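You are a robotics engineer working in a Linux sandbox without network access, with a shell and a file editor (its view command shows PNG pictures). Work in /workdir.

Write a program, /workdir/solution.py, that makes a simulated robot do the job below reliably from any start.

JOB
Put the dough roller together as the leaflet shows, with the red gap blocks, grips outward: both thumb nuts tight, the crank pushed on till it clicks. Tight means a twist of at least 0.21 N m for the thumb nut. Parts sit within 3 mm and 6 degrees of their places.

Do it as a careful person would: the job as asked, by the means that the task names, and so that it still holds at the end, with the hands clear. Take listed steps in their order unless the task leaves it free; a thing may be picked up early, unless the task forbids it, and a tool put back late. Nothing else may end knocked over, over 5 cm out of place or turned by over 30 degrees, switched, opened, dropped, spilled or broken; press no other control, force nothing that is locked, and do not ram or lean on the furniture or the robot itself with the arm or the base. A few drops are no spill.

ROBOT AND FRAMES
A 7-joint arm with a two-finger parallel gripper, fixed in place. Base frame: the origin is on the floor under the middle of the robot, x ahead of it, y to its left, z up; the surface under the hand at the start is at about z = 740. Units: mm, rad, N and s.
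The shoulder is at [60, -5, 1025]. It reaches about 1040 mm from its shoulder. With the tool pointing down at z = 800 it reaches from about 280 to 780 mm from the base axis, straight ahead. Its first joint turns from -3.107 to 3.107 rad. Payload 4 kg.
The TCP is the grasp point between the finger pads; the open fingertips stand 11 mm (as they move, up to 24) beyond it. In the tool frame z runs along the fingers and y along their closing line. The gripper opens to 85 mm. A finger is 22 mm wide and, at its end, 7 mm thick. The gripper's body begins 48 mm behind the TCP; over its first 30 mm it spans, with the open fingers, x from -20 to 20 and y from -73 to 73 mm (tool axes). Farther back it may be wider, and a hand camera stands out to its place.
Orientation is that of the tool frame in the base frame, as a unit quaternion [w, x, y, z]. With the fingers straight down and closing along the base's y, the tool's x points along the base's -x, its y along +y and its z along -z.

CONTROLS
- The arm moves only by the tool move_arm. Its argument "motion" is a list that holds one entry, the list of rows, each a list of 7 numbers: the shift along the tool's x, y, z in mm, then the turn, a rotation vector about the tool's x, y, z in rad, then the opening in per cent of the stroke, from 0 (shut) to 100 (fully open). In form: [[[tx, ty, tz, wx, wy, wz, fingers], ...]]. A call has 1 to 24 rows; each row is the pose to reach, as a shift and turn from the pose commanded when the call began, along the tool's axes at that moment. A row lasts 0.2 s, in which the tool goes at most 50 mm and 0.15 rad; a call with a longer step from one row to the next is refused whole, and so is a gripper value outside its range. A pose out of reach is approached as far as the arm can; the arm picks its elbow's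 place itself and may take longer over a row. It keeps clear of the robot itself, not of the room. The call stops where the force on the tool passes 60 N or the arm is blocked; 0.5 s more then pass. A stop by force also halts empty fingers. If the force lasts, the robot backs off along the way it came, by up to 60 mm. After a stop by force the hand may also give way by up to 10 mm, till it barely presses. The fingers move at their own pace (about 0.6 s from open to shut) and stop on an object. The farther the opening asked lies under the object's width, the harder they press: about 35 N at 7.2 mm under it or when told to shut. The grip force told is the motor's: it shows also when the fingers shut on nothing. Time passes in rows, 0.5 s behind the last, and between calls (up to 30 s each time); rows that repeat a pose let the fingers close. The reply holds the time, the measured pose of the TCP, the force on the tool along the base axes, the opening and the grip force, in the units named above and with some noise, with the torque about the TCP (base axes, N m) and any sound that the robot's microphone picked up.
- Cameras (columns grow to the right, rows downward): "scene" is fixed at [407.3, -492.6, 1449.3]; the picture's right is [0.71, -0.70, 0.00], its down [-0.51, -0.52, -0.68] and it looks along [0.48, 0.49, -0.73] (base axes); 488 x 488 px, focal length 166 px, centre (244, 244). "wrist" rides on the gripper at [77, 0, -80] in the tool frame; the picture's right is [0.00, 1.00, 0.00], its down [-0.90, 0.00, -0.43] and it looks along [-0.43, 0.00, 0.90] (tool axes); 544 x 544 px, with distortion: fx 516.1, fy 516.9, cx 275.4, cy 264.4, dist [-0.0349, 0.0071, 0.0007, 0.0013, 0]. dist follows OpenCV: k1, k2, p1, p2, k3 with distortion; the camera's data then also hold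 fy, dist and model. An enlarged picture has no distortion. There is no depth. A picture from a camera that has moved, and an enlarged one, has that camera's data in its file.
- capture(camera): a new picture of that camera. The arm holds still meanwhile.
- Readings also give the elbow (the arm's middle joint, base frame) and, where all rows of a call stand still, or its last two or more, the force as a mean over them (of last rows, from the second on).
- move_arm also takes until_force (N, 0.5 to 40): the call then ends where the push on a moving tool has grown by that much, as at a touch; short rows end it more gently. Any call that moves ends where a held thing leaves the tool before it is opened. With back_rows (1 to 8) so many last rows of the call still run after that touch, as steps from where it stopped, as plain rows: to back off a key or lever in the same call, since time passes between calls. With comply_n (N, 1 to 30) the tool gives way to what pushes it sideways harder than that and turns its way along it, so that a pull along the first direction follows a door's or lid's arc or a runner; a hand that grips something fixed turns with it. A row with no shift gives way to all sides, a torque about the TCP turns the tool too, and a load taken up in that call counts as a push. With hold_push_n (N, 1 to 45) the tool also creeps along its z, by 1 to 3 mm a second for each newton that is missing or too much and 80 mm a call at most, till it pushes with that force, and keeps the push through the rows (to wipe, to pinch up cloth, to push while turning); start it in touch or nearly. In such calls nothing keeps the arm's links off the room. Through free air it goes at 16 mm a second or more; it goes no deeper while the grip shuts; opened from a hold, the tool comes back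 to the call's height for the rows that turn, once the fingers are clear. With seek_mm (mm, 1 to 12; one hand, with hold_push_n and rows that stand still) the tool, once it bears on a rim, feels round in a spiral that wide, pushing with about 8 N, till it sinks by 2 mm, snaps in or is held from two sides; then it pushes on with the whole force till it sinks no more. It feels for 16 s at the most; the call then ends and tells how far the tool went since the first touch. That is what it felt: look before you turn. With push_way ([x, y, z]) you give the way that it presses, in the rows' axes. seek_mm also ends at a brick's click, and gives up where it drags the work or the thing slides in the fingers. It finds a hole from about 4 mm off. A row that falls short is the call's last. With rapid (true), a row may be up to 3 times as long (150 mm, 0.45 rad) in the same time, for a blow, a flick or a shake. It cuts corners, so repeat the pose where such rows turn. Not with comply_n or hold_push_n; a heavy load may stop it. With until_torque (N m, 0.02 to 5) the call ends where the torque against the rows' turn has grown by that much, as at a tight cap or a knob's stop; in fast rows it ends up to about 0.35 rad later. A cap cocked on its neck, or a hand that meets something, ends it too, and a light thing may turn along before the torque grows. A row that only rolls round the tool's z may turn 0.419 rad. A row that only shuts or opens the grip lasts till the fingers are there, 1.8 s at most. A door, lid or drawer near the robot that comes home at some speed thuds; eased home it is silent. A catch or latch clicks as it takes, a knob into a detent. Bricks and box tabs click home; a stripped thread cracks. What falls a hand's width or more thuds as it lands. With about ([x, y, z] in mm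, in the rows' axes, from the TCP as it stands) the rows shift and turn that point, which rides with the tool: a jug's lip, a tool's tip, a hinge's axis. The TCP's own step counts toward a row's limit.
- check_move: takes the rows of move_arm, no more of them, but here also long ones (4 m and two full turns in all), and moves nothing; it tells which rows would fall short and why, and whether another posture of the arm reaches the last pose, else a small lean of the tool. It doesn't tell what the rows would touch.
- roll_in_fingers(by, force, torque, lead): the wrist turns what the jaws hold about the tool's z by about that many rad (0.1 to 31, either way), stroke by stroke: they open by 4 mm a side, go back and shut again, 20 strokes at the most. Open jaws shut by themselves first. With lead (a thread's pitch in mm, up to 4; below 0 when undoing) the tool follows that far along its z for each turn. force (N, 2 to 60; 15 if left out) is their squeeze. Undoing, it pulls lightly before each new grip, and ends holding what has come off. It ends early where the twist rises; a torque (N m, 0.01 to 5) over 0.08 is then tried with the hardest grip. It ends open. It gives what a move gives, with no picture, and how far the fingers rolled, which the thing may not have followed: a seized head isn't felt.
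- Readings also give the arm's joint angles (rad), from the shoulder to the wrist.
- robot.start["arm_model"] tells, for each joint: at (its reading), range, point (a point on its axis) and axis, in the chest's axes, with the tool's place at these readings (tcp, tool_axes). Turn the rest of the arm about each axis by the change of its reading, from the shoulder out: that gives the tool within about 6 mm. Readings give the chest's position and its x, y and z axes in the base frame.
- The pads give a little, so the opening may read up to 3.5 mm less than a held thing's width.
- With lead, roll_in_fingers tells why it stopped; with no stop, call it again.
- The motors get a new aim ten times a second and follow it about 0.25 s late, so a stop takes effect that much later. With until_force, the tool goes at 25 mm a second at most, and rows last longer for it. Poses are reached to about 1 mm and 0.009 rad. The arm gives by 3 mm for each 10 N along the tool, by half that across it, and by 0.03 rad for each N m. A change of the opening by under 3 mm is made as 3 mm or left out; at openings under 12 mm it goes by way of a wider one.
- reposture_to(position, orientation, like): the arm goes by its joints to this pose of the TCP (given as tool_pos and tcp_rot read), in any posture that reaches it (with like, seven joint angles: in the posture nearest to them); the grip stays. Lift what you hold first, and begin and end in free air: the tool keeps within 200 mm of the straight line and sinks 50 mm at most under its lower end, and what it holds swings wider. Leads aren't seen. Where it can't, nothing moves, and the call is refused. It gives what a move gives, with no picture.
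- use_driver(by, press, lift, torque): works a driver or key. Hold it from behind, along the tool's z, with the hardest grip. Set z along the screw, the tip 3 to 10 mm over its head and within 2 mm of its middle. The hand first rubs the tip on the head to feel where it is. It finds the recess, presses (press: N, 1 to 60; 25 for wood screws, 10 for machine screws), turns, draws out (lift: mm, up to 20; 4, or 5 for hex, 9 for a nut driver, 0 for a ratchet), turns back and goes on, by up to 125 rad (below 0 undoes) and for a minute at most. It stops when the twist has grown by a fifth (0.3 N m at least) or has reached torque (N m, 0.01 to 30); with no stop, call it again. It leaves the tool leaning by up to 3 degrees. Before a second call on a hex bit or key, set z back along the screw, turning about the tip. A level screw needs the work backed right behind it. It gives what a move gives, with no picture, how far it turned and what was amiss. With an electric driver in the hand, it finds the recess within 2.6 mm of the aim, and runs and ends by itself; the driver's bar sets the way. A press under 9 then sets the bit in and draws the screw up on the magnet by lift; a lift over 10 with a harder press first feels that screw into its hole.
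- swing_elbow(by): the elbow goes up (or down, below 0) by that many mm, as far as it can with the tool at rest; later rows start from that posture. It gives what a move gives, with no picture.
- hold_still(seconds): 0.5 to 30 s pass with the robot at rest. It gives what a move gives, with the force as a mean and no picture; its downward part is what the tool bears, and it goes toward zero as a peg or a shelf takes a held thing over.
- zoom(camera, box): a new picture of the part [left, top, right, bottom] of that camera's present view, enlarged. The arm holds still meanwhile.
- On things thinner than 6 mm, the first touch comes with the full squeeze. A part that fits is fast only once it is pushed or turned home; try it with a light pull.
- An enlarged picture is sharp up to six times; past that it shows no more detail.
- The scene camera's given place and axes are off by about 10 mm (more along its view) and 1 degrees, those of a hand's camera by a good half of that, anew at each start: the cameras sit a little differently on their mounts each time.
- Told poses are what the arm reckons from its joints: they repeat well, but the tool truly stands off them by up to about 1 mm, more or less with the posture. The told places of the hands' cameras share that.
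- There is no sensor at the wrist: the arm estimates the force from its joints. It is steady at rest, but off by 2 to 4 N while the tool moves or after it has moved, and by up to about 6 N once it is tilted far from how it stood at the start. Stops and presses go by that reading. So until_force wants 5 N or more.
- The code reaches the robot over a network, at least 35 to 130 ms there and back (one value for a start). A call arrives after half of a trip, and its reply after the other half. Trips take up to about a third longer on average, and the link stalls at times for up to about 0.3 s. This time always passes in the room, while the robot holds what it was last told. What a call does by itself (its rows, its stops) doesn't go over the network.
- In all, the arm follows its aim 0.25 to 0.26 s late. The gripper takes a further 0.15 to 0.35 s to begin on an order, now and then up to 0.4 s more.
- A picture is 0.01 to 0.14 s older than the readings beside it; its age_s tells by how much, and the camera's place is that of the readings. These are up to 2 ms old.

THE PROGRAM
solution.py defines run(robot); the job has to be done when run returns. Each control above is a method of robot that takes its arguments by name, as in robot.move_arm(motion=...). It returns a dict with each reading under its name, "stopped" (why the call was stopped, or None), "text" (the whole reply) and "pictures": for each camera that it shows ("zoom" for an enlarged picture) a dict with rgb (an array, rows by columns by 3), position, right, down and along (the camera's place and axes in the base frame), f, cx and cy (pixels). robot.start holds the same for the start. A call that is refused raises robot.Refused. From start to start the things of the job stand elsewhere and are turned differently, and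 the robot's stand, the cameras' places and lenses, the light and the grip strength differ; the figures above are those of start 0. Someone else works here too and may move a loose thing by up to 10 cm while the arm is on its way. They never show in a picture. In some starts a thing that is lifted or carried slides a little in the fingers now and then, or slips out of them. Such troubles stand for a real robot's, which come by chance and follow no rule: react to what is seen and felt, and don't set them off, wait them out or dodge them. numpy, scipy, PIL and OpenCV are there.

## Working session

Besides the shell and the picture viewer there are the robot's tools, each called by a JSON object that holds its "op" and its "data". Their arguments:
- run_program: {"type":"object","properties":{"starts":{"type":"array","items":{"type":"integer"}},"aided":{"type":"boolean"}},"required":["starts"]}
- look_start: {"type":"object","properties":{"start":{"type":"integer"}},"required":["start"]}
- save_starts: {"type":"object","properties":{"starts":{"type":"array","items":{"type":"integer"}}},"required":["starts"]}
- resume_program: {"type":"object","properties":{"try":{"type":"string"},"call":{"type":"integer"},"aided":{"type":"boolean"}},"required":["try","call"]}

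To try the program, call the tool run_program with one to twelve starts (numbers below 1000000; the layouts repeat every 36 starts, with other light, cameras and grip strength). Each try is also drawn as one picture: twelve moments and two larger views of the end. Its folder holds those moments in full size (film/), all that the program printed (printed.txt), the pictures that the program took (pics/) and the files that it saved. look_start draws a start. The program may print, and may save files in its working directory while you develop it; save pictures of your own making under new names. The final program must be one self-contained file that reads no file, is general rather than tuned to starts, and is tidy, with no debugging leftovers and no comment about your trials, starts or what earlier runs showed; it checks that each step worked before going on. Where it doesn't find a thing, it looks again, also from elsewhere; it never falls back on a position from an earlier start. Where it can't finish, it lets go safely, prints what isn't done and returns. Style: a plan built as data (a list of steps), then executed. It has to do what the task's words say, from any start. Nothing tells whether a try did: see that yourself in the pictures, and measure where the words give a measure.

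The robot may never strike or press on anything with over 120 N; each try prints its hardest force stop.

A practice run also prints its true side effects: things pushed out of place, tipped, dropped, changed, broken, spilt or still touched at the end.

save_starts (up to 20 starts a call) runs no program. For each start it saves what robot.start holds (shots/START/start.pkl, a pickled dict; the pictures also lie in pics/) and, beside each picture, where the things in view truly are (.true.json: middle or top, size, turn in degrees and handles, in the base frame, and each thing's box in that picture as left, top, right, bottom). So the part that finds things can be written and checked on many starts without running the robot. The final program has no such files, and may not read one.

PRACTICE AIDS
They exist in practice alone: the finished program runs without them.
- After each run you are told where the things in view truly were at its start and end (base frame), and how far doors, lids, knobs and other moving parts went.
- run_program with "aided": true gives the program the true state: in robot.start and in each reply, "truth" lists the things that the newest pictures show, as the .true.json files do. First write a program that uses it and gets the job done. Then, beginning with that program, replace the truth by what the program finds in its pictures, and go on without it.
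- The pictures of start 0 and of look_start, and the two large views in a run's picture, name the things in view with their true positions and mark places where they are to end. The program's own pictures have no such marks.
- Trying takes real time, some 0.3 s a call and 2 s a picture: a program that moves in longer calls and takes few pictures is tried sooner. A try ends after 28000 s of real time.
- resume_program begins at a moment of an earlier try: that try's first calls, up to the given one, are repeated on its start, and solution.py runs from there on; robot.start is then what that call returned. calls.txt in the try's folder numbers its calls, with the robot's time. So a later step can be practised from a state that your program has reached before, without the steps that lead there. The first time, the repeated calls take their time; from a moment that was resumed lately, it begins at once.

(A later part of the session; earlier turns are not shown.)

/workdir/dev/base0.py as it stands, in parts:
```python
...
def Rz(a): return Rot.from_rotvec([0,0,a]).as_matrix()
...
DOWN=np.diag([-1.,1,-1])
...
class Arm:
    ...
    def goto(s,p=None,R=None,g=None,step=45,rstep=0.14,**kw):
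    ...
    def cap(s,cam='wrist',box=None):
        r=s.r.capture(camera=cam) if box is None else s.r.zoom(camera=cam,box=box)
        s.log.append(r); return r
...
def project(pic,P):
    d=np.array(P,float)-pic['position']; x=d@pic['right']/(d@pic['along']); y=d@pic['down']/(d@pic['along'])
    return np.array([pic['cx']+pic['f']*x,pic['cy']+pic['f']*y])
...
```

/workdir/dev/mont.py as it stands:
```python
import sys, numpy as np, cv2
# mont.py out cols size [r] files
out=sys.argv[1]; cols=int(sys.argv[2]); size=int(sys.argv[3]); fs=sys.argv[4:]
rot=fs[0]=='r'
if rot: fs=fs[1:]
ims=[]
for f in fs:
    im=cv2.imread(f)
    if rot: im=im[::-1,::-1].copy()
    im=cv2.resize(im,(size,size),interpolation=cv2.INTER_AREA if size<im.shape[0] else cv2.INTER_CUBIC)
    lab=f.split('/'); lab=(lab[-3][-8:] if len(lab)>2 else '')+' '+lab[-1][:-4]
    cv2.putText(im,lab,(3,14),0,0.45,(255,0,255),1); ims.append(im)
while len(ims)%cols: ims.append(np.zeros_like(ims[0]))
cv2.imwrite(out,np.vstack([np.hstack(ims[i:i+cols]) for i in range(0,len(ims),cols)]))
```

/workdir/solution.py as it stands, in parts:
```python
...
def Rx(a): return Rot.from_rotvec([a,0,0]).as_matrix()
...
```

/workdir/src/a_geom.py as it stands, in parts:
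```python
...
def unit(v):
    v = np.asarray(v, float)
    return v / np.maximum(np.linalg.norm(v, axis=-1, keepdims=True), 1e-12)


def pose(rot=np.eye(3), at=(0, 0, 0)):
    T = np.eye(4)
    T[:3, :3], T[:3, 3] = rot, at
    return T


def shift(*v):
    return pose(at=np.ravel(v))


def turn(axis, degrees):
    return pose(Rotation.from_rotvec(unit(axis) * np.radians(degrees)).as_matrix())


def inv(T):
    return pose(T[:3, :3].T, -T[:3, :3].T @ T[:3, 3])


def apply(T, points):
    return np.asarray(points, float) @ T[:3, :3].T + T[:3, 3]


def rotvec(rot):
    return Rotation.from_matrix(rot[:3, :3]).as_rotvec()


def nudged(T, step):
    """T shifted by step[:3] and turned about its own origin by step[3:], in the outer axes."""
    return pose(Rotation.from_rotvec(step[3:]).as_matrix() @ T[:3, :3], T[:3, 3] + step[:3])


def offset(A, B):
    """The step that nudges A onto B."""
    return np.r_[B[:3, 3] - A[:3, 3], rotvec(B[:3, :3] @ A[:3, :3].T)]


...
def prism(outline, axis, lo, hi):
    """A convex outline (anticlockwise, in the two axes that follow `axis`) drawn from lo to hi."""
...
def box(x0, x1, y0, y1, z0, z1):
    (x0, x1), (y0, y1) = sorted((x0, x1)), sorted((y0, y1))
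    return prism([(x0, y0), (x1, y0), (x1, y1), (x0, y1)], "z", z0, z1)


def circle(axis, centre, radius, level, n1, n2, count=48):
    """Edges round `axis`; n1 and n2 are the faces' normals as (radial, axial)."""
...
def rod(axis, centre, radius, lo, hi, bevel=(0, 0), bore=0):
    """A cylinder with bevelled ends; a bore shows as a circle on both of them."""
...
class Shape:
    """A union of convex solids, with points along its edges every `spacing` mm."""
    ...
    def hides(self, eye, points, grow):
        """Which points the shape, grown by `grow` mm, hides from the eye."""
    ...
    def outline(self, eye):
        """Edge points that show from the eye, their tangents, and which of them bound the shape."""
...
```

```bash
cd /workdir; cat > src/c_edges.py <<'E'


# ---------------------------------------------------------------- fitting shapes to pictures

def cross_matrix(v):
    return np.cross(np.eye(3), v[:, None, :])


class View:
    """An undistorted picture of the hand camera. `mount` is the camera's error on its mount."""

    def __init__(self, picture, mount, hand=()):
        self.rgb = np.asarray(picture["rgb"])
        self.size = self.rgb.shape[0]
        self.f, self.centre = picture["f"], np.array([picture["cx"], picture["cy"]]) - 0.5
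        u, _, vt = np.linalg.svd(np.c_[picture["right"], picture["down"], picture["along"]])
        self.told = pose(u @ vt, picture["position"])
        self.mount, self.hand = mount, list(hand)
        log = np.log(cv2.GaussianBlur(self.rgb.astype(np.float32), (0, 0), 0.8) + 12)
        r, g, b = log.transpose(2, 0, 1)
        self.tones = np.dstack([(r + g + b) / 3, 1.5 * (r - g), 1.2 * (g - b)])

    @property
    def camera(self):
        return self.told @ self.mount

    @property
    def eye(self):
        return self.camera[:3, 3]

    def pixels(self, points):
        local = apply(inv(self.camera), points)
        return self.f * local[..., :2] / np.maximum(local[..., 2:], 1) + self.centre

    def ray(self, pixels):
        flat = (np.asarray(pixels, float) - self.centre) / self.f
        return unit(np.concatenate([flat, np.ones_like(flat[..., :1])], -1) @ self.camera[:3, :3].T)

    def on_level(self, pixels, z):
        ray = self.ray(pixels)
        return self.eye + ray * ((z - self.eye[2]) / np.minimum(ray[..., 2:], -0.05))

    def scale(self, point):
        """Pixels per mm at a point."""
        return self.f / max(apply(inv(self.camera), point)[2], 20)

    def inside(self, pixels, margin=3):
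        return ((pixels > margin) & (pixels < self.size - 1 - margin)).all(-1)

    def hidden(self, points, others=()):
        out = np.zeros(len(points), bool)
        for things, grow in ((self.hand, 1.5), (others, 0.3)):
            for shape, T in things:
                back = inv(T)
                out |= shape.hides(apply(back, self.eye), apply(back, points), grow)
        return out

    def silhouette(self, shape, T):
        mask = np.zeros((self.size, self.size), np.uint8)
        for solid in shape.solids:
            corners = np.clip(self.pixels(apply(T, solid.corners)), -5000, 5000)
            cv2.fillConvexPoly(mask, cv2.convexHull(np.round(corners * 4).astype(np.int32)), 1, shift=2)
        return mask > 0


class Match:
    """A shape's edge points in one view, each paired with the likeliest picture edge within `reach` mm."""

    def __init__(self, view, shape, T, others, reach):
        points, tangents, bounding = shape.outline(apply(inv(T), view.eye))
        world, tangents = apply(T, points), tangents @ T[:3, :3].T
        pixels = view.pixels(world)
        along = view.pixels(world + 0.1 * tangents) - pixels
        self.scale = view.scale(apply(T, shape.middle))
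        use = view.inside(pixels) & (np.linalg.norm(along, axis=1) > 0.025 * self.scale)
        use &= ~view.hidden(world, others)
        self.view, self.points, self.bounding = view, points[use], bounding[use]
        self.pixels, along = pixels[use], unit(along[use])
        self.normal = np.c_[-along[:, 1], along[:, 0]]
        self.found = self.strength = self.miss = np.zeros(0)
        if use.any():
            self.pair(along, max(reach * self.scale, 2.5))

    def pair(self, along, reach):
        steps = np.arange(-int(reach) - 2, int(reach) + 3)
        line = self.pixels[:, None] + steps[:, None] * self.normal[:, None]
        profile = sum(cv2.remap(self.view.tones, (line + k * along[:, None]).astype(np.float32), None,
                                cv2.INTER_LINEAR, borderMode=cv2.BORDER_REPLICATE) for k in (-2, -1, 0, 1, 2)) / 5
        slope = np.linalg.norm(profile[:, 2:] - profile[:, :-2], axis=2) / 2
        before, here, after = slope[:, :-2], slope[:, 1:-1], slope[:, 2:]
        steps = steps[2:-2]
        peak = (here >= before) & (here > after)
        merit = peak * here / (here + 0.04) * np.exp(-0.5 * (steps / (0.6 * reach)) ** 2)
        rows, best = np.arange(len(merit)), merit.argmax(1)
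        a, b, c = before[rows, best], here[rows, best], after[rows, best]
        self.miss = steps[best] + np.clip(0.5 * (a - c) / np.minimum(a - 2 * b + c, -1e-6), -0.5, 0.5)
        self.strength = peak[rows, best] * b ** 2 / (b ** 2 + 0.025 ** 2)
        self.found = (self.pixels * self.normal).sum(1) + self.miss

    def linearised(self, T):
        """Residuals in mm, and their slopes by a nudge of the shape and of the camera's mount."""
        view, camera = self.view, self.view.camera
        world = apply(T, self.points)
        local = apply(inv(camera), world)
        depth = np.maximum(local[:, 2:], 1)
        flat = local[:, :2] / depth
        residual = ((view.f * flat + view.centre) * self.normal).sum(1) - self.found
        by_local = np.c_[self.normal, -(self.normal * flat).sum(1)] * view.f / depth / self.scale
        by_world = by_local @ camera[:3, :3].T
        return (residual / self.scale, np.c_[by_world, np.cross(world - T[:3, 3], by_world)],
                -np.c_[by_local, np.cross(local, by_local)])

    def weights(self, residual, width):
        width = max(width, 0.7 / self.scale)
        return self.strength * np.where(self.bounding, 1, 0.5) / (1 + (residual / width) ** 2) ** 2


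def agreement(views, shape, T, others=()):
    """The share of the shape's visible edges that the pictures bear out."""
    hit = total = 0
    for view in views:
        m = Match(view, shape, T, others, 1.2)
        weight = np.where(m.bounding, 1, 0.35)
        hit += (weight * m.strength * np.exp(-0.5 * (m.miss / max(0.45 * m.scale, 0.9)) ** 2)).sum()
        total += weight.sum()
    return hit / (total + 5)


def fit(views, shape, T, others=(), reaches=(5, 3, 2, 1.2, 0.8), prior=None):
    """The pose near T at which the shape's edges meet those of the pictures.

    `prior` is a pose and a 6 x 6 stiffness that holds the fit to it."""
    for reach in reaches:
        matches = [m for m in (Match(v, shape, T, others, reach) for v in views) if len(m.points)]
        for width in (0.8 * reach, 0.5 * reach, 0.3 * reach):
            H = np.diag([0.05] * 3 + [0.05 * shape.radius ** 2] * 3)
            g = np.zeros(6)
            for m in matches:
                residual, J, _ = m.linearised(T)
                w = m.weights(residual, width)
                H, g = H + (J.T * w) @ J, g + J.T @ (w * residual)
            if prior is not None:
                H, g = H + prior[1], g + prior[1] @ offset(prior[0], T)
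            T = nudged(T, -np.linalg.solve(H, g))
    return T
E
cat > dev/dims.py <<'E'
import sys; sys.path.insert(0,'/workdir/dev')
exec(open('/workdir/src/a_geom.py').read()); exec(open('/workdir/src/c_edges.py').read())
import pickle
def draw(view,things,col=(255,0,255),scale=1,others=()):
    im=cv2.resize(np.ascontiguousarray(view.rgb),None,fx=scale,fy=scale,interpolation=cv2.INTER_CUBIC)
    for shape,T in things:
        m=Match(view,shape,T,others,1)
        for p,b in zip(m.pixels,m.bounding):
            p=(p+0.5)*scale-0.5
            cv2.circle(im,tuple(np.round(p*8).astype(int)),8,col if b else (0,255,255),-1,cv2.LINE_AA,3)
    return im
def save(name,ims,cols):
    ims=list(ims)
    while len(ims)%cols: ims.append(np.zeros_like(ims[0]))
    cv2.imwrite(name,np.vstack([np.hstack(ims[i:i+cols]) for i in range(0,len(ims),cols)])[:,:,::-1])
def fitdims(views,make,P,T,free,mount=None,reaches=(6,4,3,2,1.5,1,1,.7,.7),tprior=None,verbose=True,reg=0.3):
    P=dict(P); P0=dict(P)
    for reach in reaches:
        S=make(**P); 
        ms=[Match(v,S,T,(),reach) for v in views]; ms=[m for m in ms if len(m.points)]
        Js=[]
        S2={k:make(**{**P,k:P[k]+1e-3}) for k in free}
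        for m in ms:
            eye=apply(inv(T),m.view.eye); cols=[]
            for k in free:
                p2=S2[k].outline(eye)[0]
                from scipy.spatial import cKDTree
                d,i=cKDTree(p2).query(m.points)
                dp=np.where(d[:,None]<0.01,(p2[i]-m.points)/1e-3,0)
                cols.append(dp@T[:3,:3].T)
            Js.append(cols)
        n=12+len(free); x=np.zeros(n)
        rows=[]
        for m,cols in zip(ms,Js):
            r,J,Jc=m.linearised(T)
            Jp=np.array([(J[:,:3]*c).sum(1) for c in cols]).reshape(len(free),len(r)).T
            rows.append((m,r,np.c_[J,Jc if mount is not None else 0*Jc,Jp]))
        for width in (0.8,0.5,0.3):
            H=np.diag([.01]*3+[10]*3+[.01]*3+[100]*3+[reg]*len(free)); g=np.zeros(n)
            g[12:]=reg*np.array([P[k]-P0[k] for k in free])
            if tprior is not None: H[:6,:6]+=tprior[1]; g[:6]+=tprior[1]@offset(tprior[0],T)
            for m,r,J in rows:
                w=m.weights(r+J@x,width*reach); H+=(J.T*w)@J; g+=J.T@(w*r)
            x=-np.linalg.solve(H,g)
        T=nudged(T,x[:6])
        if mount is not None: mount[:]=mount@nudged(np.eye(4),x[6:12])
        for k,d in zip(free,x[12:]): P[k]+=d
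    if verbose:
        print({k:round(float(v),2) for k,v in P.items()}); print('at',T[:3,3].round(2),Rotation.from_matrix(T[:3,:3]).as_euler('ZYX',True).round(2),'agree',[round(agreement([v],make(**P),T),2) for v in views])
        if mount is not None: print('mount',mount[:3,3].round(2),np.degrees(rotvec(mount)).round(3))
    return P,T
def frame(bx=95,by=67.5,bz=10,xi=66,xo=78,y0=13.5,sw=7,sz=50,top=122,hw=28,fw=38,fz=50,ch=3,ch2=3,sx=72,sy=18,sr=4,st=146,kx=40,ky=-40,kr=9,kz=26,kb=5.5):
    s=[box(-bx,bx,-by,by,0,bz)]
    for sg in (-1,1):
        lo,hi=sorted((sg*xi,sg*xo))
        s.append(prism([(y0-fw,bz),(y0+fw,bz),(y0+hw,sz),(y0-hw,sz)],'x',lo,hi))
        for a,b in ((y0-hw,y0-sw),(y0+sw,y0+hw)):
            s.append(prism([(a,sz),(b,sz),(b,top-ch2),(b-ch,top),(a+ch,top),(a,top-ch2)],'x',lo,hi))
        s.append(rod('z',(sg*sx,y0-sg*sy),sr,top,st,(0,1)))
        s.append(rod('z',(sg*kx,ky),kr,bz,kz,bore=kb))
    return Shape(3,*s)
import inspect
def defaults(f): return {k:v.default for k,v in inspect.signature(f).parameters.items()}
E
cat > dev/d1.py <<'E'
exec(open('/workdir/dev/dims.py').read())
L=pickle.load(open('/workdir/runs/007_start9/log.pkl','rb'))
mount=np.eye(4)
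V=[View(r['pictures']['zoom'],mount) for r in L]
T=shift(661,84,740)@turn(Z,-90)
P=defaults(frame)
P,T=fitdims(V[:5],frame,P,T,[],mount,reaches=(10,8,6,4,3))
P,T=fitdims(V[:5],frame,P,T,[k for k in P if k not in('fz','bx','by')],mount)
save('/workdir/dev/m.png',[draw(v,[(frame(**P),T)]) for v in V[:5]],3)
np.save('/workdir/dev/mount9.npy',mount)
E
time python3 dev/d1.py
```

```text
{'bx': 95.0, 'by': 67.5, 'bz': 10.0, 'xi': 66.0, 'xo': 78.0, 'y0': 13.5, 'sw': 7.0, 'sz': 50.0, 'top': 122.0, 'hw': 28.0, 'fw': 38.0, 'fz': 50.0, 'ch': 3.0, 'ch2': 3.0, 'sx': 72.0, 'sy': 18.0, 'sr': 4.0, 'st': 146.0, 'kx': 40.0, 'ky': -40.0, 'kr': 9.0, 'kz': 26.0, 'kb': 5.5}
at [659.65  85.1  741.66] [-89.53   0.93  -0.82] agree [np.float64(0.33), np.float64(0.25), np.float64(0.32), np.float64(0.26), np.float64(0.34)]
mount [-0.43  3.8  -0.77] [-0.076  0.222  0.068]
{'bx': 95.0, 'by': 67.5, 'bz': 8.8, 'xi': 69.58, 'xo': 80.77, 'y0': 17.61, 'sw': 6.68, 'sz': 50.51, 'top': 119.56, 'hw': 31.69, 'fw': 40.04, 'fz': 50.0, 'ch': 2.57, 'ch2': 4.15, 'sx': 75.13, 'sy': 20.01, 'sr': 4.02, 'st': 143.58, 'kx': 40.6, 'ky': -38.96, 'kr': 7.62, 'kz': 25.4, 'kb': 4.61}
at [659.39  85.62 742.7 ] [-8.982e+01  7.000e-02 -1.000e-02] agree [np.float64(0.66), np.float64(0.68), np.float64(0.7), np.float64(0.67), np.float64(0.71)]
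mount [ 0.4   3.06 -3.74] [-0.238  0.067  0.02 ]
real	0m10.558s
user	0m18.022s
sys	0m0.264s
```

View /workdir/dev/m.png

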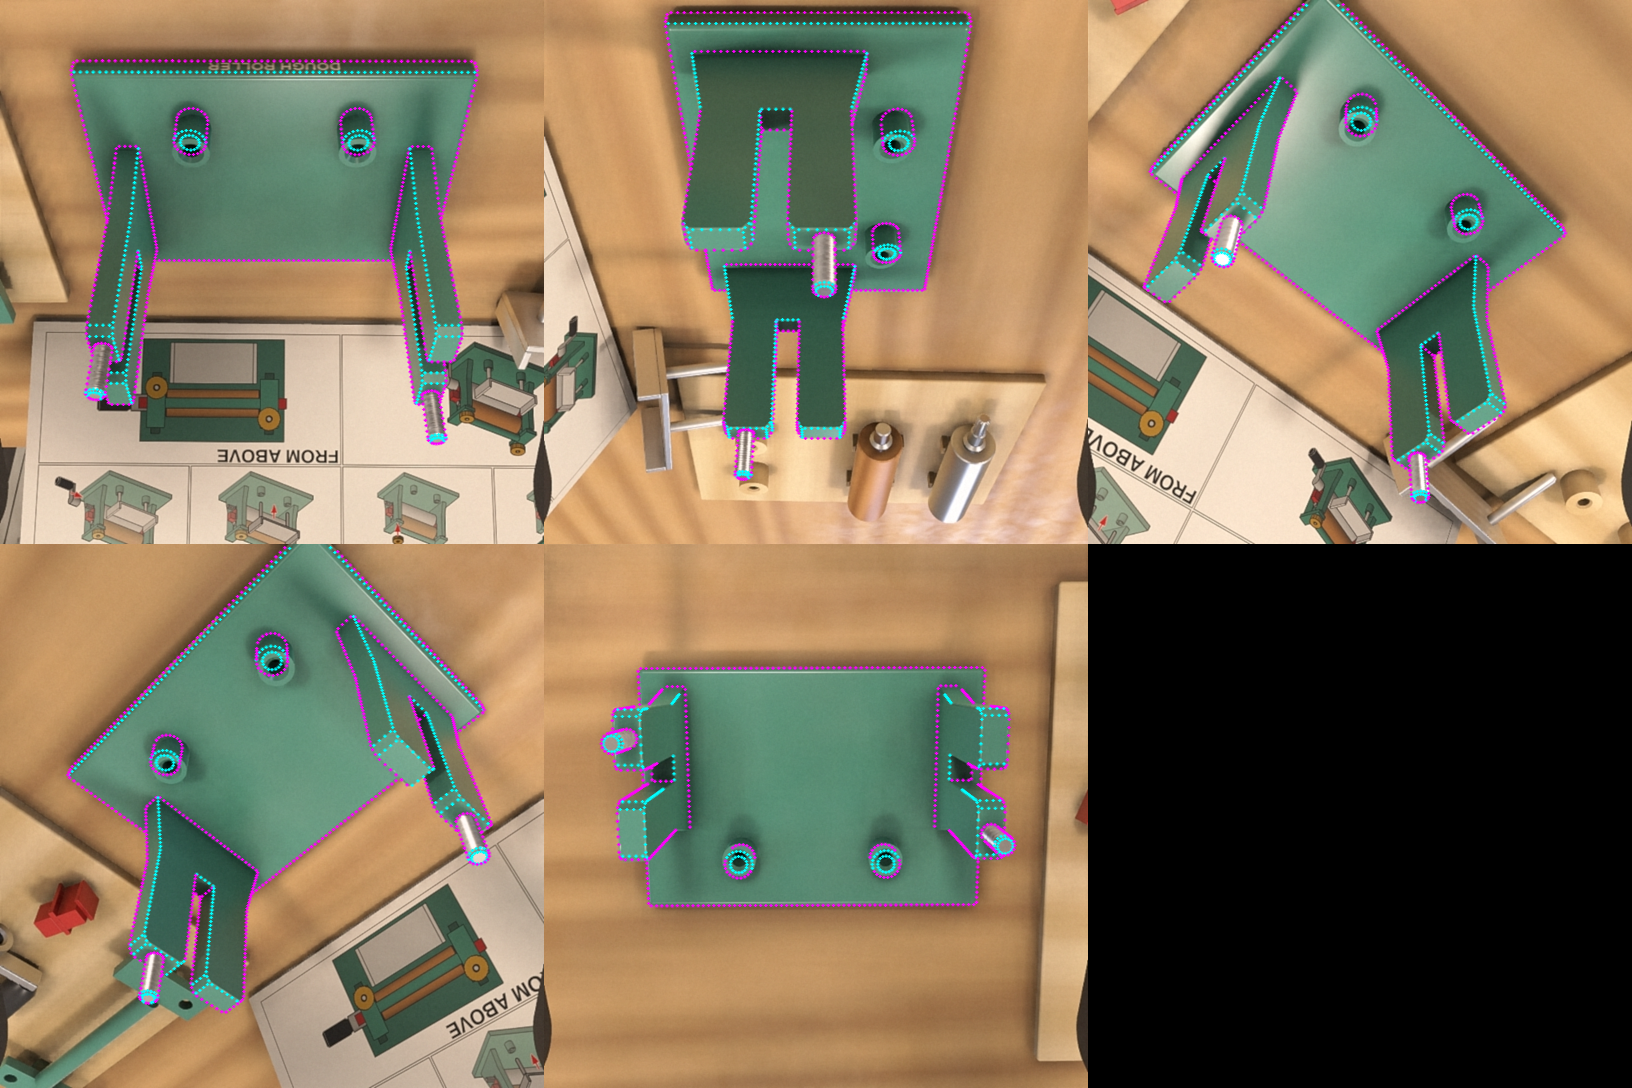

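```bash
cd /workdir; cat >> dev/dims.py <<'E'
def frame(bx=95,by=67.5,b0=0.5,bz=12,xi=69,xo=81,y0=17.5,sw=6.6,sz=53,top=122,hw=31.5,fw=40,ch=2.5,ch2=4,co=3,co2=3,sx=75,sy=20,sr=4,st=146,kx=40,ky=-39,kr=8,kz=30,kb=5.5):
    s=[box(-bx,bx,-by,by,b0,bz)]
    for sg in (-1,1):
        lo,hi=sorted((sg*xi,sg*xo))
        s.append(prism([(y0-fw,bz),(y0+fw,bz),(y0+hw,sz),(y0-hw,sz)],'x',lo,hi))
        a,b=y0-hw,y0-sw
        s.append(prism([(a,sz),(b,sz),(b,top-ch2),(b-ch,top),(a+co,top),(a,top-co2)],'x',lo,hi))
        a,b=y0+sw,y0+hw
        s.append(prism([(a,sz),(b,sz),(b,top-co2),(b-co,top),(a+ch,top),(a,top-ch2)],'x',lo,hi))
        s.append(rod('z',(sg*sx,y0-sg*sy),sr,top,st,(0,1)))
        s.append(rod('z',(sg*kx,ky),kr,bz,kz,bore=kb))
    return Shape(3,*s)
def block(g0=16,f1=3,f0=0,b0=-13.5,i0=-16,bw=6.2,fw=10,iw=10,gw=7,gz=10,h=28,iz0=3,iz1=22,fz=0):
    return Shape(1,box(b0,f0,-bw,bw,0,h),box(f0,f1,-fw,fw,fz,h),box(f1,g0,-gw,gw,gz,h),box(i0,b0,-iw,iw,iz0,iz1))
def nut(r=14.7,h=12,b=4): return Shape(1.5,rod('z',(0,0),r,0,h,bore=b))
def crank(hr=11,h0=-22,a0=-6,aw=6.5,al=42,L=38,gr=10,g1=42,bv=3,bv2=2,b=7,a1=0):
    return Shape(2,rod('x',(0,0),hr,h0,0,bore=b),box(a0,a1,0,al,-aw,aw),rod('x',(L,0),gr,0,g1,(bv,bv2)))
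def bridge(x0=63,x1=87,w=32,t=8,br=7,bz=8,hx=75,hy=20,hr=5,tw=6,t0=69,t1=81,tz=-14):
    s=[rod('x',(0,bz),br,-x0,x0)]
    for sg in (-1,1):
        s+=[box(sg*x0,sg*x1,-w,w,0,t),box(sg*t0,sg*t1,-tw,tw,tz,0),rod('z',(sg*hx,-sg*hy),hr,t-1,t+.001)]
    S=Shape(3,*s[:])
    return S
def roller(r=18,l=62,cr=9,cl=68,jr=6,jl=83,j2=83,sr=5,sl=103,cb=3,steel=1):
    s=[rod('x',(0,0),r,-l,l,(1,1)),rod('x',(0,0),cr,-cl,cl,(cb,cb)),rod('x',(0,0),jr,-jl,j2,(1,1))]
    if steel: s.append(rod('x',(0,0),sr,j2,sl,(0,1.5)))
    return Shape(3,*s)
def feed(l=58,w=27,t=4,wt=4,top=78,z0=60,lx=40,lr=4,ly=0,ww=27,l0=0):
    s=[box(-l,l,-w,w,z0,z0+t)]
    for sg in (-1,1): s+=[box(sg*l,sg*(l-wt),-ww,ww,z0+t,top),rod('z',(sg*lx,ly),lr,l0,z0,(1.5,0))]
    return Shape(3,*s)
E
cat > dev/d1.py <<'E'
exec(open('/workdir/dev/dims.py').read())
L=pickle.load(open('/workdir/runs/007_start9/log.pkl','rb'))
mount=np.load('/workdir/dev/mount9.npy')
V=[View(r['pictures']['zoom'],mount) for r in L]
T=shift(659.5,85.6,740)@turn(Z,-89.8)
P=defaults(frame)
P,T=fitdims(V[:5],frame,P,T,[k for k in P if k not in('st',)],mount,reaches=(2,1.5,1,1,.7,.7))
np.save('/workdir/dev/mount9.npy',mount)
ims=[]
def go(vs,make,T,fixed,**kw):
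    P={**defaults(make),**kw}
    P,T=fitdims(vs,make,P,T,[],reaches=(6,4,3,2),verbose=False)
    P,T=fitdims(vs,make,P,T,[k for k in P if k not in fixed],reaches=(4,3,2,1.5,1,.7))
    ims.extend(draw(v,[(make(**P),T)]) for v in vs)
go(V[5:8],block,shift(514,-239,750)@turn(Z,-169),['f0'])
go(V[8:11],crank,shift(665,-160,761)@turn(Z,-90)@shift(0,-30,0),['a1'])
go(V[10:11],bridge,shift(732,-165,764)@turn(Z,-90),['x1','w'])
go(V[11:12],nut,shift(475,-121,740),['r'])
go([V[13],V[14],V[15],V[16]],roller,shift(538,419,768)@turn(Z,-92),['steel'])
go([V[13],V[14],V[15]],roller,shift(613,416,768)@turn(Z,-92),['steel','sr','sl'],steel=0)
go(V[17:19],feed,shift(754,297,762)@turn(Z,-97)@turn(X,-77)@shift(0,0,-39),['l0'])
save('/workdir/dev/m.png',[cv2.resize(i,(400,400),interpolation=cv2.INTER_AREA) for i in ims],5)
E
export OMP_NUM_THREADS=1; time python3 dev/d1.py | sed 's/np.float64//g'
```

```text
{'bx': 94.71, 'by': 67.38, 'b0': 0.48, 'bz': 11.6, 'xi': 69.42, 'xo': 80.57, 'y0': 17.71, 'sw': 6.67, 'sz': 53.2, 'top': 122.1, 'hw': 31.64, 'fw': 39.95, 'ch': 2.56, 'ch2': 4.57, 'co': 2.6, 'co2': 3.37, 'sx': 74.97, 'sy': 19.96, 'sr': 4.01, 'st': 146.0, 'kx': 40.43, 'ky': -39.29, 'kr': 7.5, 'kz': 30.02, 'kb': 5.67}
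at [659.36  85.67 739.97] [-8.988e+01  9.000e-02  5.000e-02] agree [(0.71), (0.62), (0.68), (0.64), (0.71)]
mount [ 0.66  2.99 -2.81] [-0.243  0.028  0.076]
{'g0': 15.93, 'f1': 3.46, 'f0': 0.0, 'b0': -13.22, 'i0': -15.99, 'bw': 5.99, 'fw': 9.83, 'iw': 8.78, 'gw': 6.98, 'gz': 11.11, 'h': 27.88, 'iz0': 3.37, 'iz1': 22.14, 'fz': 0.4}
at [ 514.   -237.9   750.09] [-169.54    0.23    0.2 ] agree [(0.94), (0.81), (0.84)]
{'hr': 10.67, 'h0': -23.84, 'a0': -3.84, 'aw': 4.23, 'al': 42.86, 'L': 37.78, 'gr': 10.61, 'g1': 41.89, 'bv': 3.21, 'bv2': 2.55, 'b': 7.06, 'a1': 0.0}
at [ 630.37 -158.45  761.36] [-91.25  -2.84  -1.15] agree [(0.62), (0.49), (0.64)]
{'x0': 63.28, 'x1': 87.0, 'w': 32.0, 't': 7.59, 'br': 6.73, 'bz': 6.98, 'hx': 75.0, 'hy': 20.0, 'hr': 5.0, 'tw': 6.0, 't0': 68.99, 't1': 81.0, 'tz': -14.0}
at [ 732.21 -163.58  765.59] [-8.949e+01  6.000e-02 -3.000e-02] agree [(0.9)]
{'r': 14.7, 'h': 12.01, 'b': 3.97}
at [ 473.67 -118.56  745.17] [0.03 1.77 6.03] agree [(0.82)]
{'r': 18.01, 'l': 61.95, 'cr': 8.83, 'cl': 68.21, 'jr': 6.0, 'jl': 82.86, 'j2': 82.96, 'sr': 4.92, 'sl': 102.94, 'cb': 2.79, 'steel': 1.0}
at [536.24 419.21 767.99] [-9.226e+01 -8.000e-02  0.000e+00] agree [(0.79), (0.75), (0.74), (0.7)]
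{'r': 17.96, 'l': 61.84, 'cr': 9.1, 'cl': 68.13, 'jr': 5.95, 'jl': 82.8, 'j2': 82.91, 'sr': 5.0, 'sl': 103.0, 'cb': 2.81, 'steel': 0.0}
at [611.04 416.24 767.85] [-9.221e+01 -6.000e-02  0.000e+00] agree [(0.74), (0.74), (0.73)]
{'l': 57.59, 'w': 26.75, 't': 4.77, 'wt': 4.39, 'top': 77.84, 'z0': 58.18, 'lx': 39.98, 'lr': 3.94, 'ly': -0.13, 'ww': 26.86, 'l0': 0.0}
at [714.74 302.3  752.97] [-9.723e+01  9.000e-02 -7.704e+01] agree [(0.79), (0.85)]
real	0m16.099s
user	0m15.557s
sys	0m0.250s
```

View /workdir/dev/m.png

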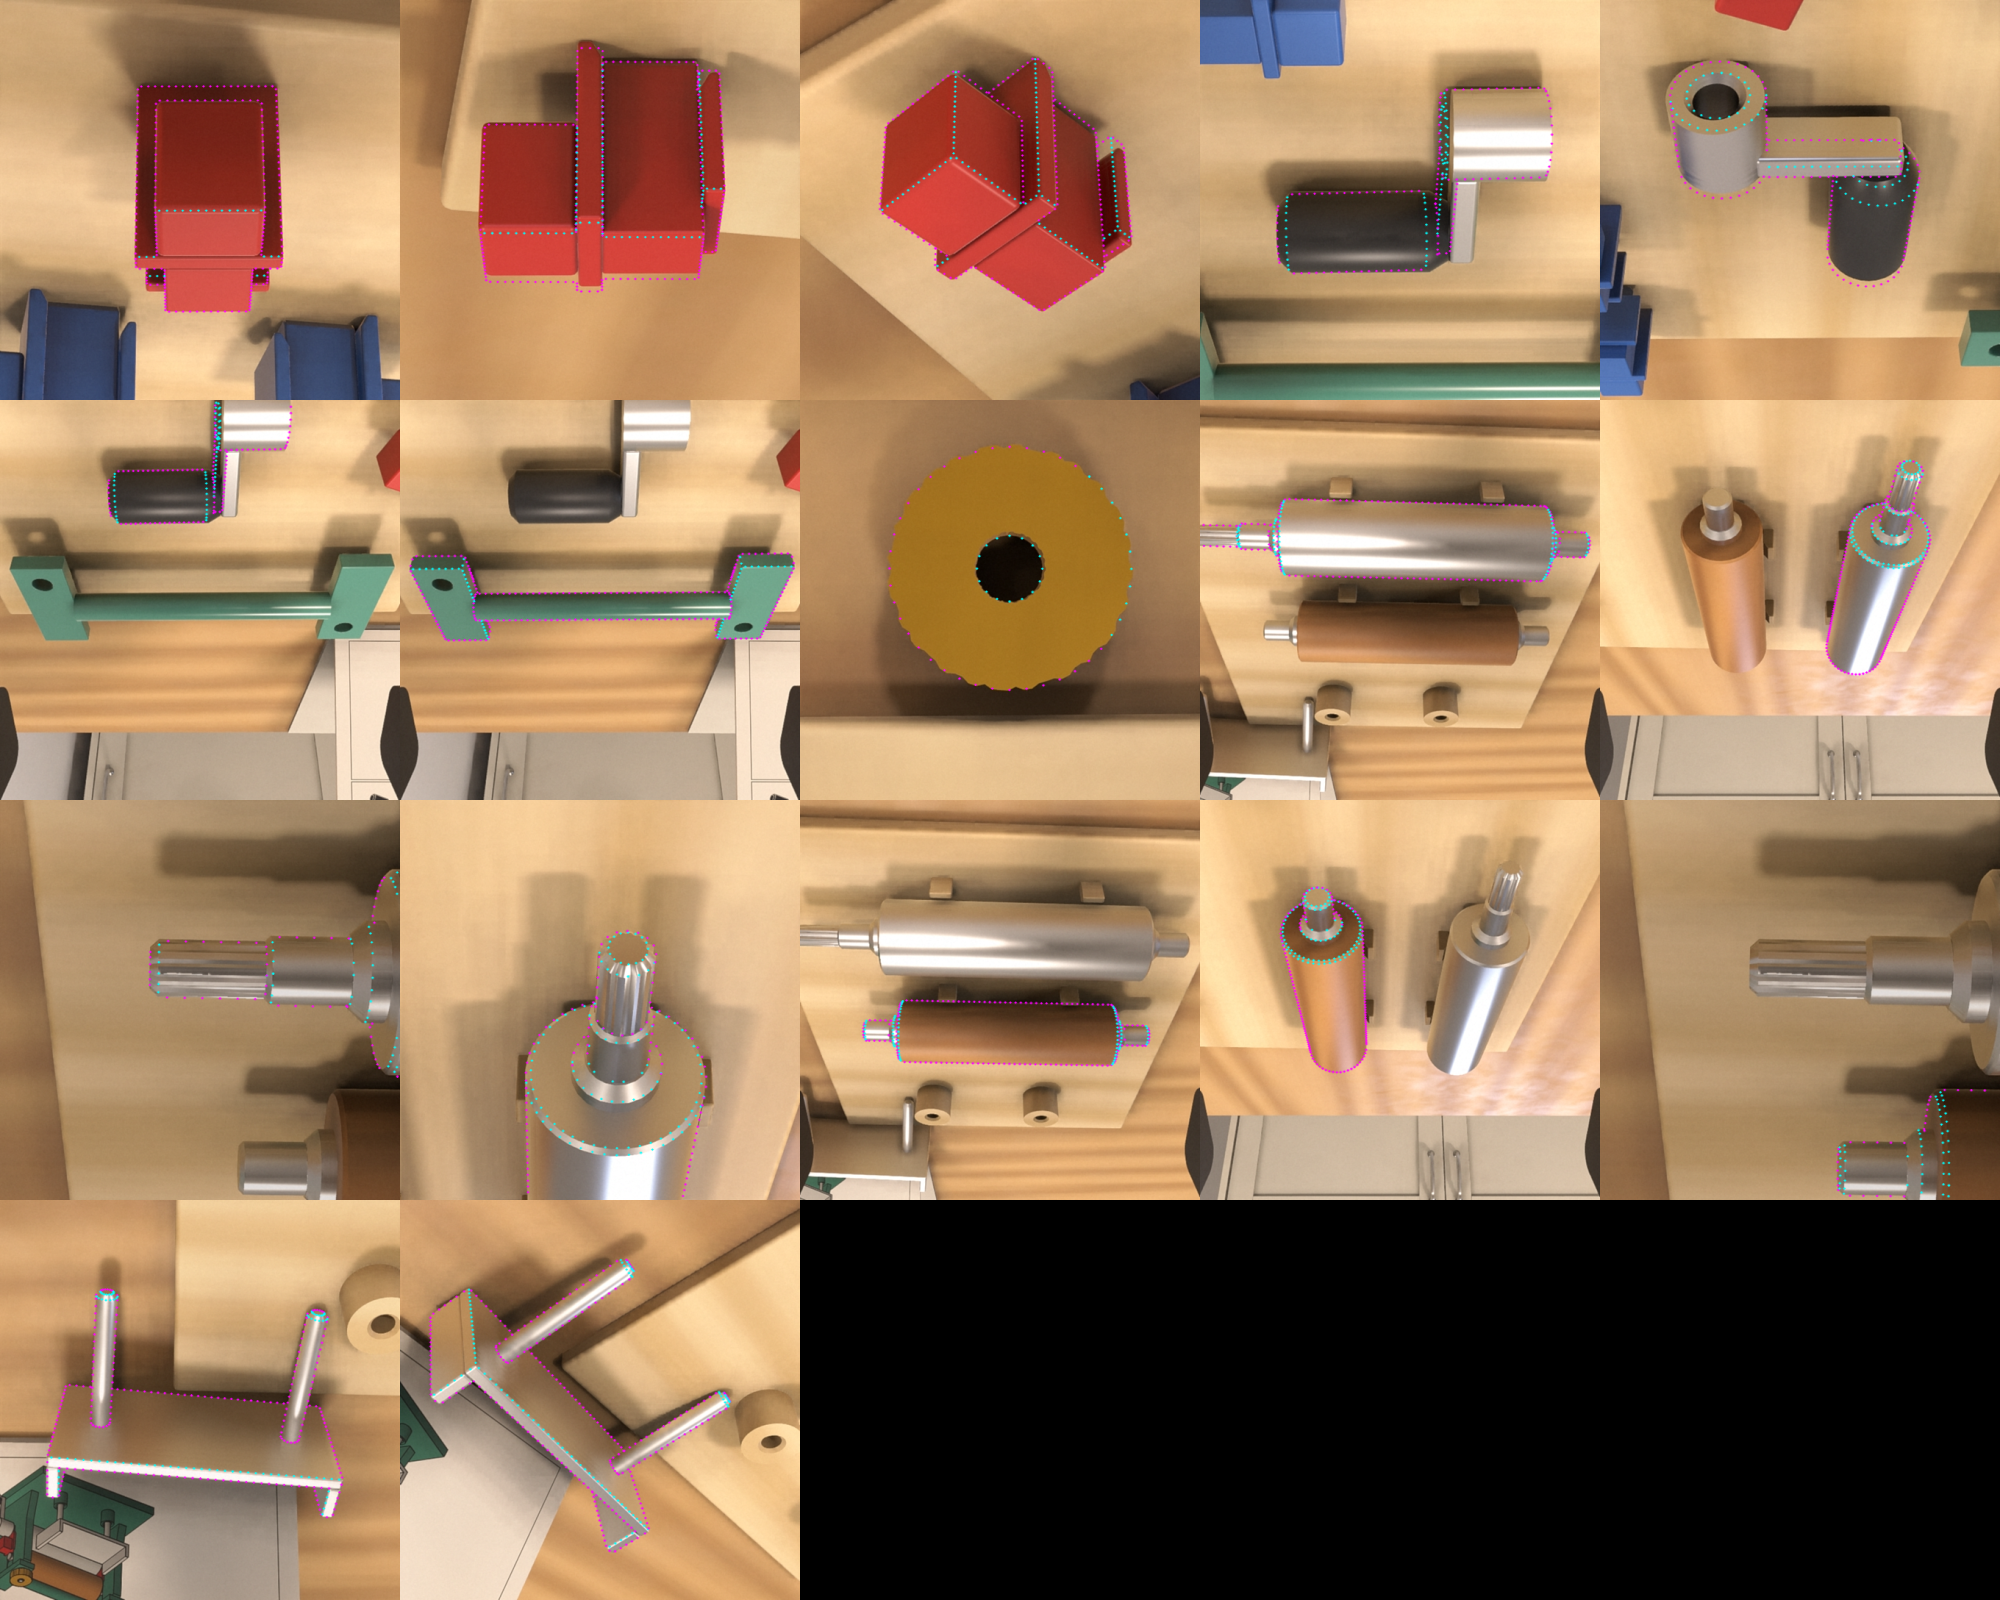

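```bash
cd /workdir; cat dev/base0.py > solution.py; cat >> solution.py <<'E'
def yawR(d): return Rz(np.radians(d))@DOWN
def run(robot):
    a=Arm(robot); sc=robot.start['pictures']['scene']
    def szoom(P,span):
        c=project(sc,P); h=sc['f']*span/((np.array(P)-sc['position'])@sc['along'])/2
        r=a.cap('scene',[float(x) for x in (c[0]-h,c[1]-h,c[0]+h,c[1]+h)]); r['tool']=(a.p.copy(),a.R.copy(),a.last['gripper_width'])
    def go(p=None,R=None,g=None,**kw):
        r=a.goto(p,R,g,**kw); print(np.round(a.p),np.round(np.array(r['tool_pos'])-a.p,1),r['joint angles'],r['gripper_width'],r['finger_force'],r['wrist_force'],r['time_s']); return r
    P=np.array([470,330,1120.])
    go(P,yawR(10))
    for g in (100,70,45,35,16,0):
        go(g=g); robot.hold_still(seconds=0.6); r=a.cap('wrist',[0,0,544,544]); r['tool']=(a.p.copy(),a.R.copy(),a.last['gripper_width'])
    go(g=100); szoom(P+[0,0,110],380)
    go(P,yawR(102)); szoom(P+[0,0,110],380)
    for g in (100,35,0):
        go(g=g); szoom(P+[0,0,30],170)
    # nut
    go([560,0,1050],yawR(90),60)
    go([558,-115,850]); go([558,-115,779]); go(g=0); go([558,-115,1000]); a.cap('wrist',[100,150,450,500])
    go([500,330,1200]); go([480,380,1300]); szoom(a.p+[0,0,-20],70)
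    go([560,200,1100]); go([558,-115,900]);  go([558,-115,779.5],step=20); go(g=60); go([558,-115,900])
    go([732,-165,900],yawR(90),50); go([732,-165,790]); go(g=0); go([700,-165,1000]); a.cap('wrist',[0,0,544,544])
    go([520,200,1100]); go([480,380,1300]); szoom(a.p+[0,0,-20],200); go(None,yawR(170));  szoom(a.p+[0,0,-20],200)
    go(None,yawR(130)); szoom(a.p+[0,0,-20],200)
    a.save()
E
```

```text
(no output)
```

{"op": "run_program", "data": {"starts": [9], "aided": true}}

```text
start 9: the program crashed; ended at 18 s after 21 calls; force stops 0; side effects: none; picture: runs/008_start9/film.png
truly, at the start (base frame, mm): dough roller frame middle [661.0, 84.0, 813.0], turned -90.0 degrees; steel roller middle [538.0, 409.0, 768.0], turned 178.0 degrees; wooden roller middle [613.0, 416.0, 768.0], turned 178.0 degrees; feed table middle [754.0, 297.0, 762.0], turned -97.0 degrees; red gap block middle [514.0, -239.0, 764.0], turned -169.0 degrees; red gap block middle [647.0, -82.0, 764.0], turned -111.0 degrees; top bridge middle [732.0, -165.0, 765.0], turned -90.0 degrees; thumb nut middle [558.0, -115.0, 757.0], turned -104.0 degrees; thumb nut middle [475.0, -121.0, 747.0], turned 149.0 degrees; roller crank middle [650.0, -169.0, 761.0], turned 0.0 degrees
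truly, at the end (base frame, mm): dough roller frame middle [661.0, 84.0, 813.0], turned -90.0 degrees; steel roller middle [538.0, 409.0, 768.0], turned 178.0 degrees; wooden roller middle [613.0, 416.0, 768.0], turned 178.0 degrees; feed table middle [754.0, 297.0, 762.0], turned -97.0 degrees; red gap block middle [514.0, -239.0, 764.0], turned -169.0 degrees; red gap block middle [647.0, -82.0, 764.0], turned -111.0 degrees; top bridge middle [732.0, -165.0, 765.0], turned -90.0 degrees; thumb nut middle [475.0, -121.0, 747.0], turned 149.0 degrees; roller crank middle [650.0, -169.0, 761.0], turned 0.0 degrees; roller board middle [632.0, 405.0, 755.0], turned -92.0 degrees
[ 470.  330. 1120.] [ 0.1 -0.1 -0.3] [0.304, 0.682, -0.962, 0.869, 0.559, 1.803, 2.313] 85.2 0.0 [-0.2, 0.7, 1.2] 1.7
[ 470.  330. 1120.] [-0.1 -0.5 -0.1] [0.3, 0.679, -0.963, 0.874, 0.557, 1.798, 2.313] 85.2 0.1 [0.0, 0.5, 1.6] 2.5
[ 470.  330. 1120.] [-0.1 -0.5 -0.1] [0.3, 0.679, -0.963, 0.874, 0.557, 1.798, 2.313] 60.0 0.0 [-0.1, 0.6, 1.6] 5.0
[ 470.  330. 1120.] [-0.1 -0.5 -0.2] [0.3, 0.679, -0.963, 0.874, 0.557, 1.798, 2.313] 38.0 0.0 [0.1, 0.5, 1.6] 7.8
[ 470.  330. 1120.] [-0.1 -0.5 -0.2] [0.3, 0.679, -0.963, 0.874, 0.557, 1.798, 2.313] 30.0 0.1 [0.1, 0.4, 1.6] 10.2
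[ 470.  330. 1120.] [-0.1 -0.5 -0.2] [0.3, 0.679, -0.963, 0.874, 0.557, 1.798, 2.313] 13.2 0.1 [0.1, 0.6, 1.5] 12.7
[ 470.  330. 1120.] [-0.1 -0.5 -0.2] [0.3, 0.679, -0.963, 0.874, 0.557, 1.798, 2.313] 0.0 27.6 [0.2, 0.5, 1.8] 15.2
[ 470.  330. 1120.] [-0.1 -0.5 -0.1] [0.3, 0.679, -0.963, 0.874, 0.557, 1.798, 2.313] 84.8 0.1 [0.0, 0.5, 1.7] 17.9
Traceback (most recent call last):
  File "solution.py", line 64, in run
    go(g=100); szoom(P+[0,0,110],380)
               ~~~~~^^^^^^^^^^^^^^^^^
  File "solution.py", line 57, in szoom
    r=a.cap('scene',[float(x) for x in (c[0]-h,c[1]-h,c[0]+h,c[1]+h)]); r['tool']=(a.p.copy(),a.R.copy(),a.last['gripper_width'])
  File "solution.py", line 30, in cap
    r=s.r.capture(camera=cam) if box is None else s.r.zoom(camera=cam,box=box)
                                                  ~~~~~~~~^^^^^^^^^^^^^^^^^^^^
Refused: -25.666692034766953 is not a number from 0 to 488
```

```bash
cd /workdir; python3 dev/mont.py dev/m.png 5 400 $(ls runs/008_start9/pics/*zoom.png)
```

```text
(no output)
```

View /workdir/dev/m.png

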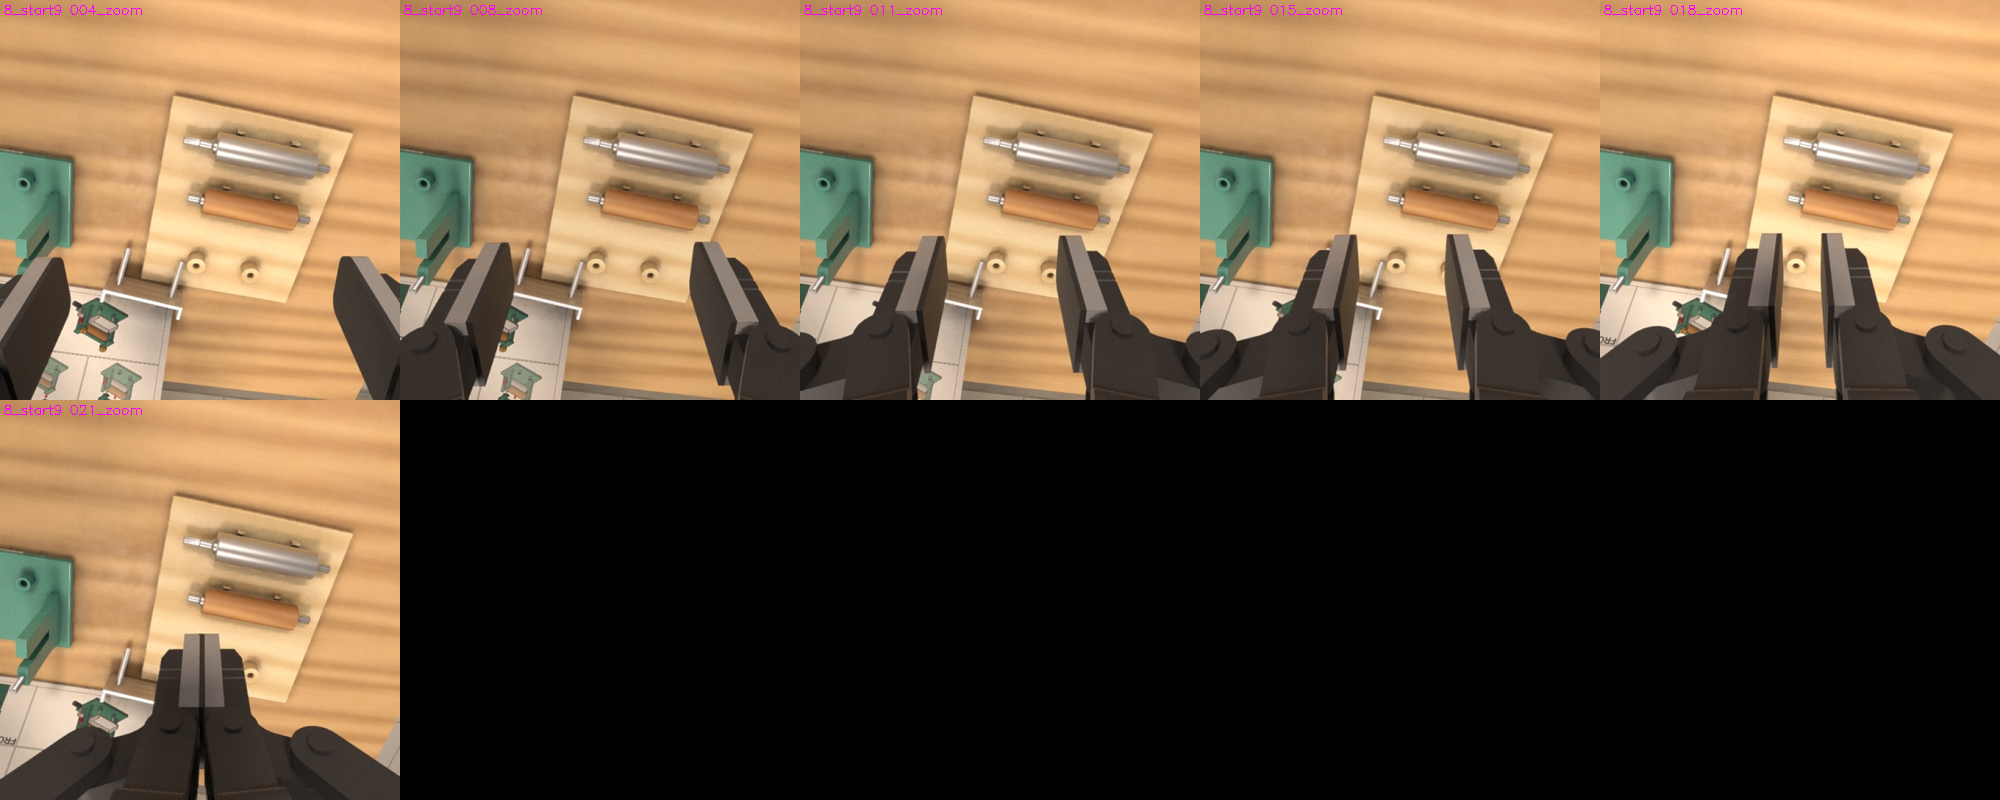

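```bash
cd /workdir; python3 - <<'E'
s=open('solution.py').read()
s=s.replace("[float(x) for x in (c[0]-h,c[1]-h,c[0]+h,c[1]+h)]","[float(np.clip(x,0,488)) for x in (c[0]-h,c[1]-h,c[0]+h,c[1]+h)]")
s=s.replace("P=np.array([470,330,1120.])","P=np.array([520,160,1030.])")
s=s.replace("go([500,330,1200]); go([480,380,1300]); szoom(a.p+[0,0,-20],70)","go([500,330,1100]); go([500,380,1150],Rx(0.7)@yawR(90)); szoom(a.p+a.R[:,2]*20,70); go(None,yawR(90))")
s=s.replace("go([520,200,1100]); go([480,380,1300]); szoom(a.p+[0,0,-20],200); go(None,yawR(170));  szoom(a.p+[0,0,-20],200)","go([520,200,1100]); go([500,380,1150],Rx(0.7)@yawR(100)); szoom(a.p+a.R[:,2]*20,200); go(None,Rx(0.7)@yawR(180));  szoom(a.p+a.R[:,2]*20,200)")
s=s.replace("go(None,yawR(130)); szoom(a.p+[0,0,-20],200)","go(None,Rx(1.2)@yawR(150)); szoom(a.p+a.R[:,2]*20,200)")
open('solution.py','w').write(s)
E
```

```text
(no output)
```

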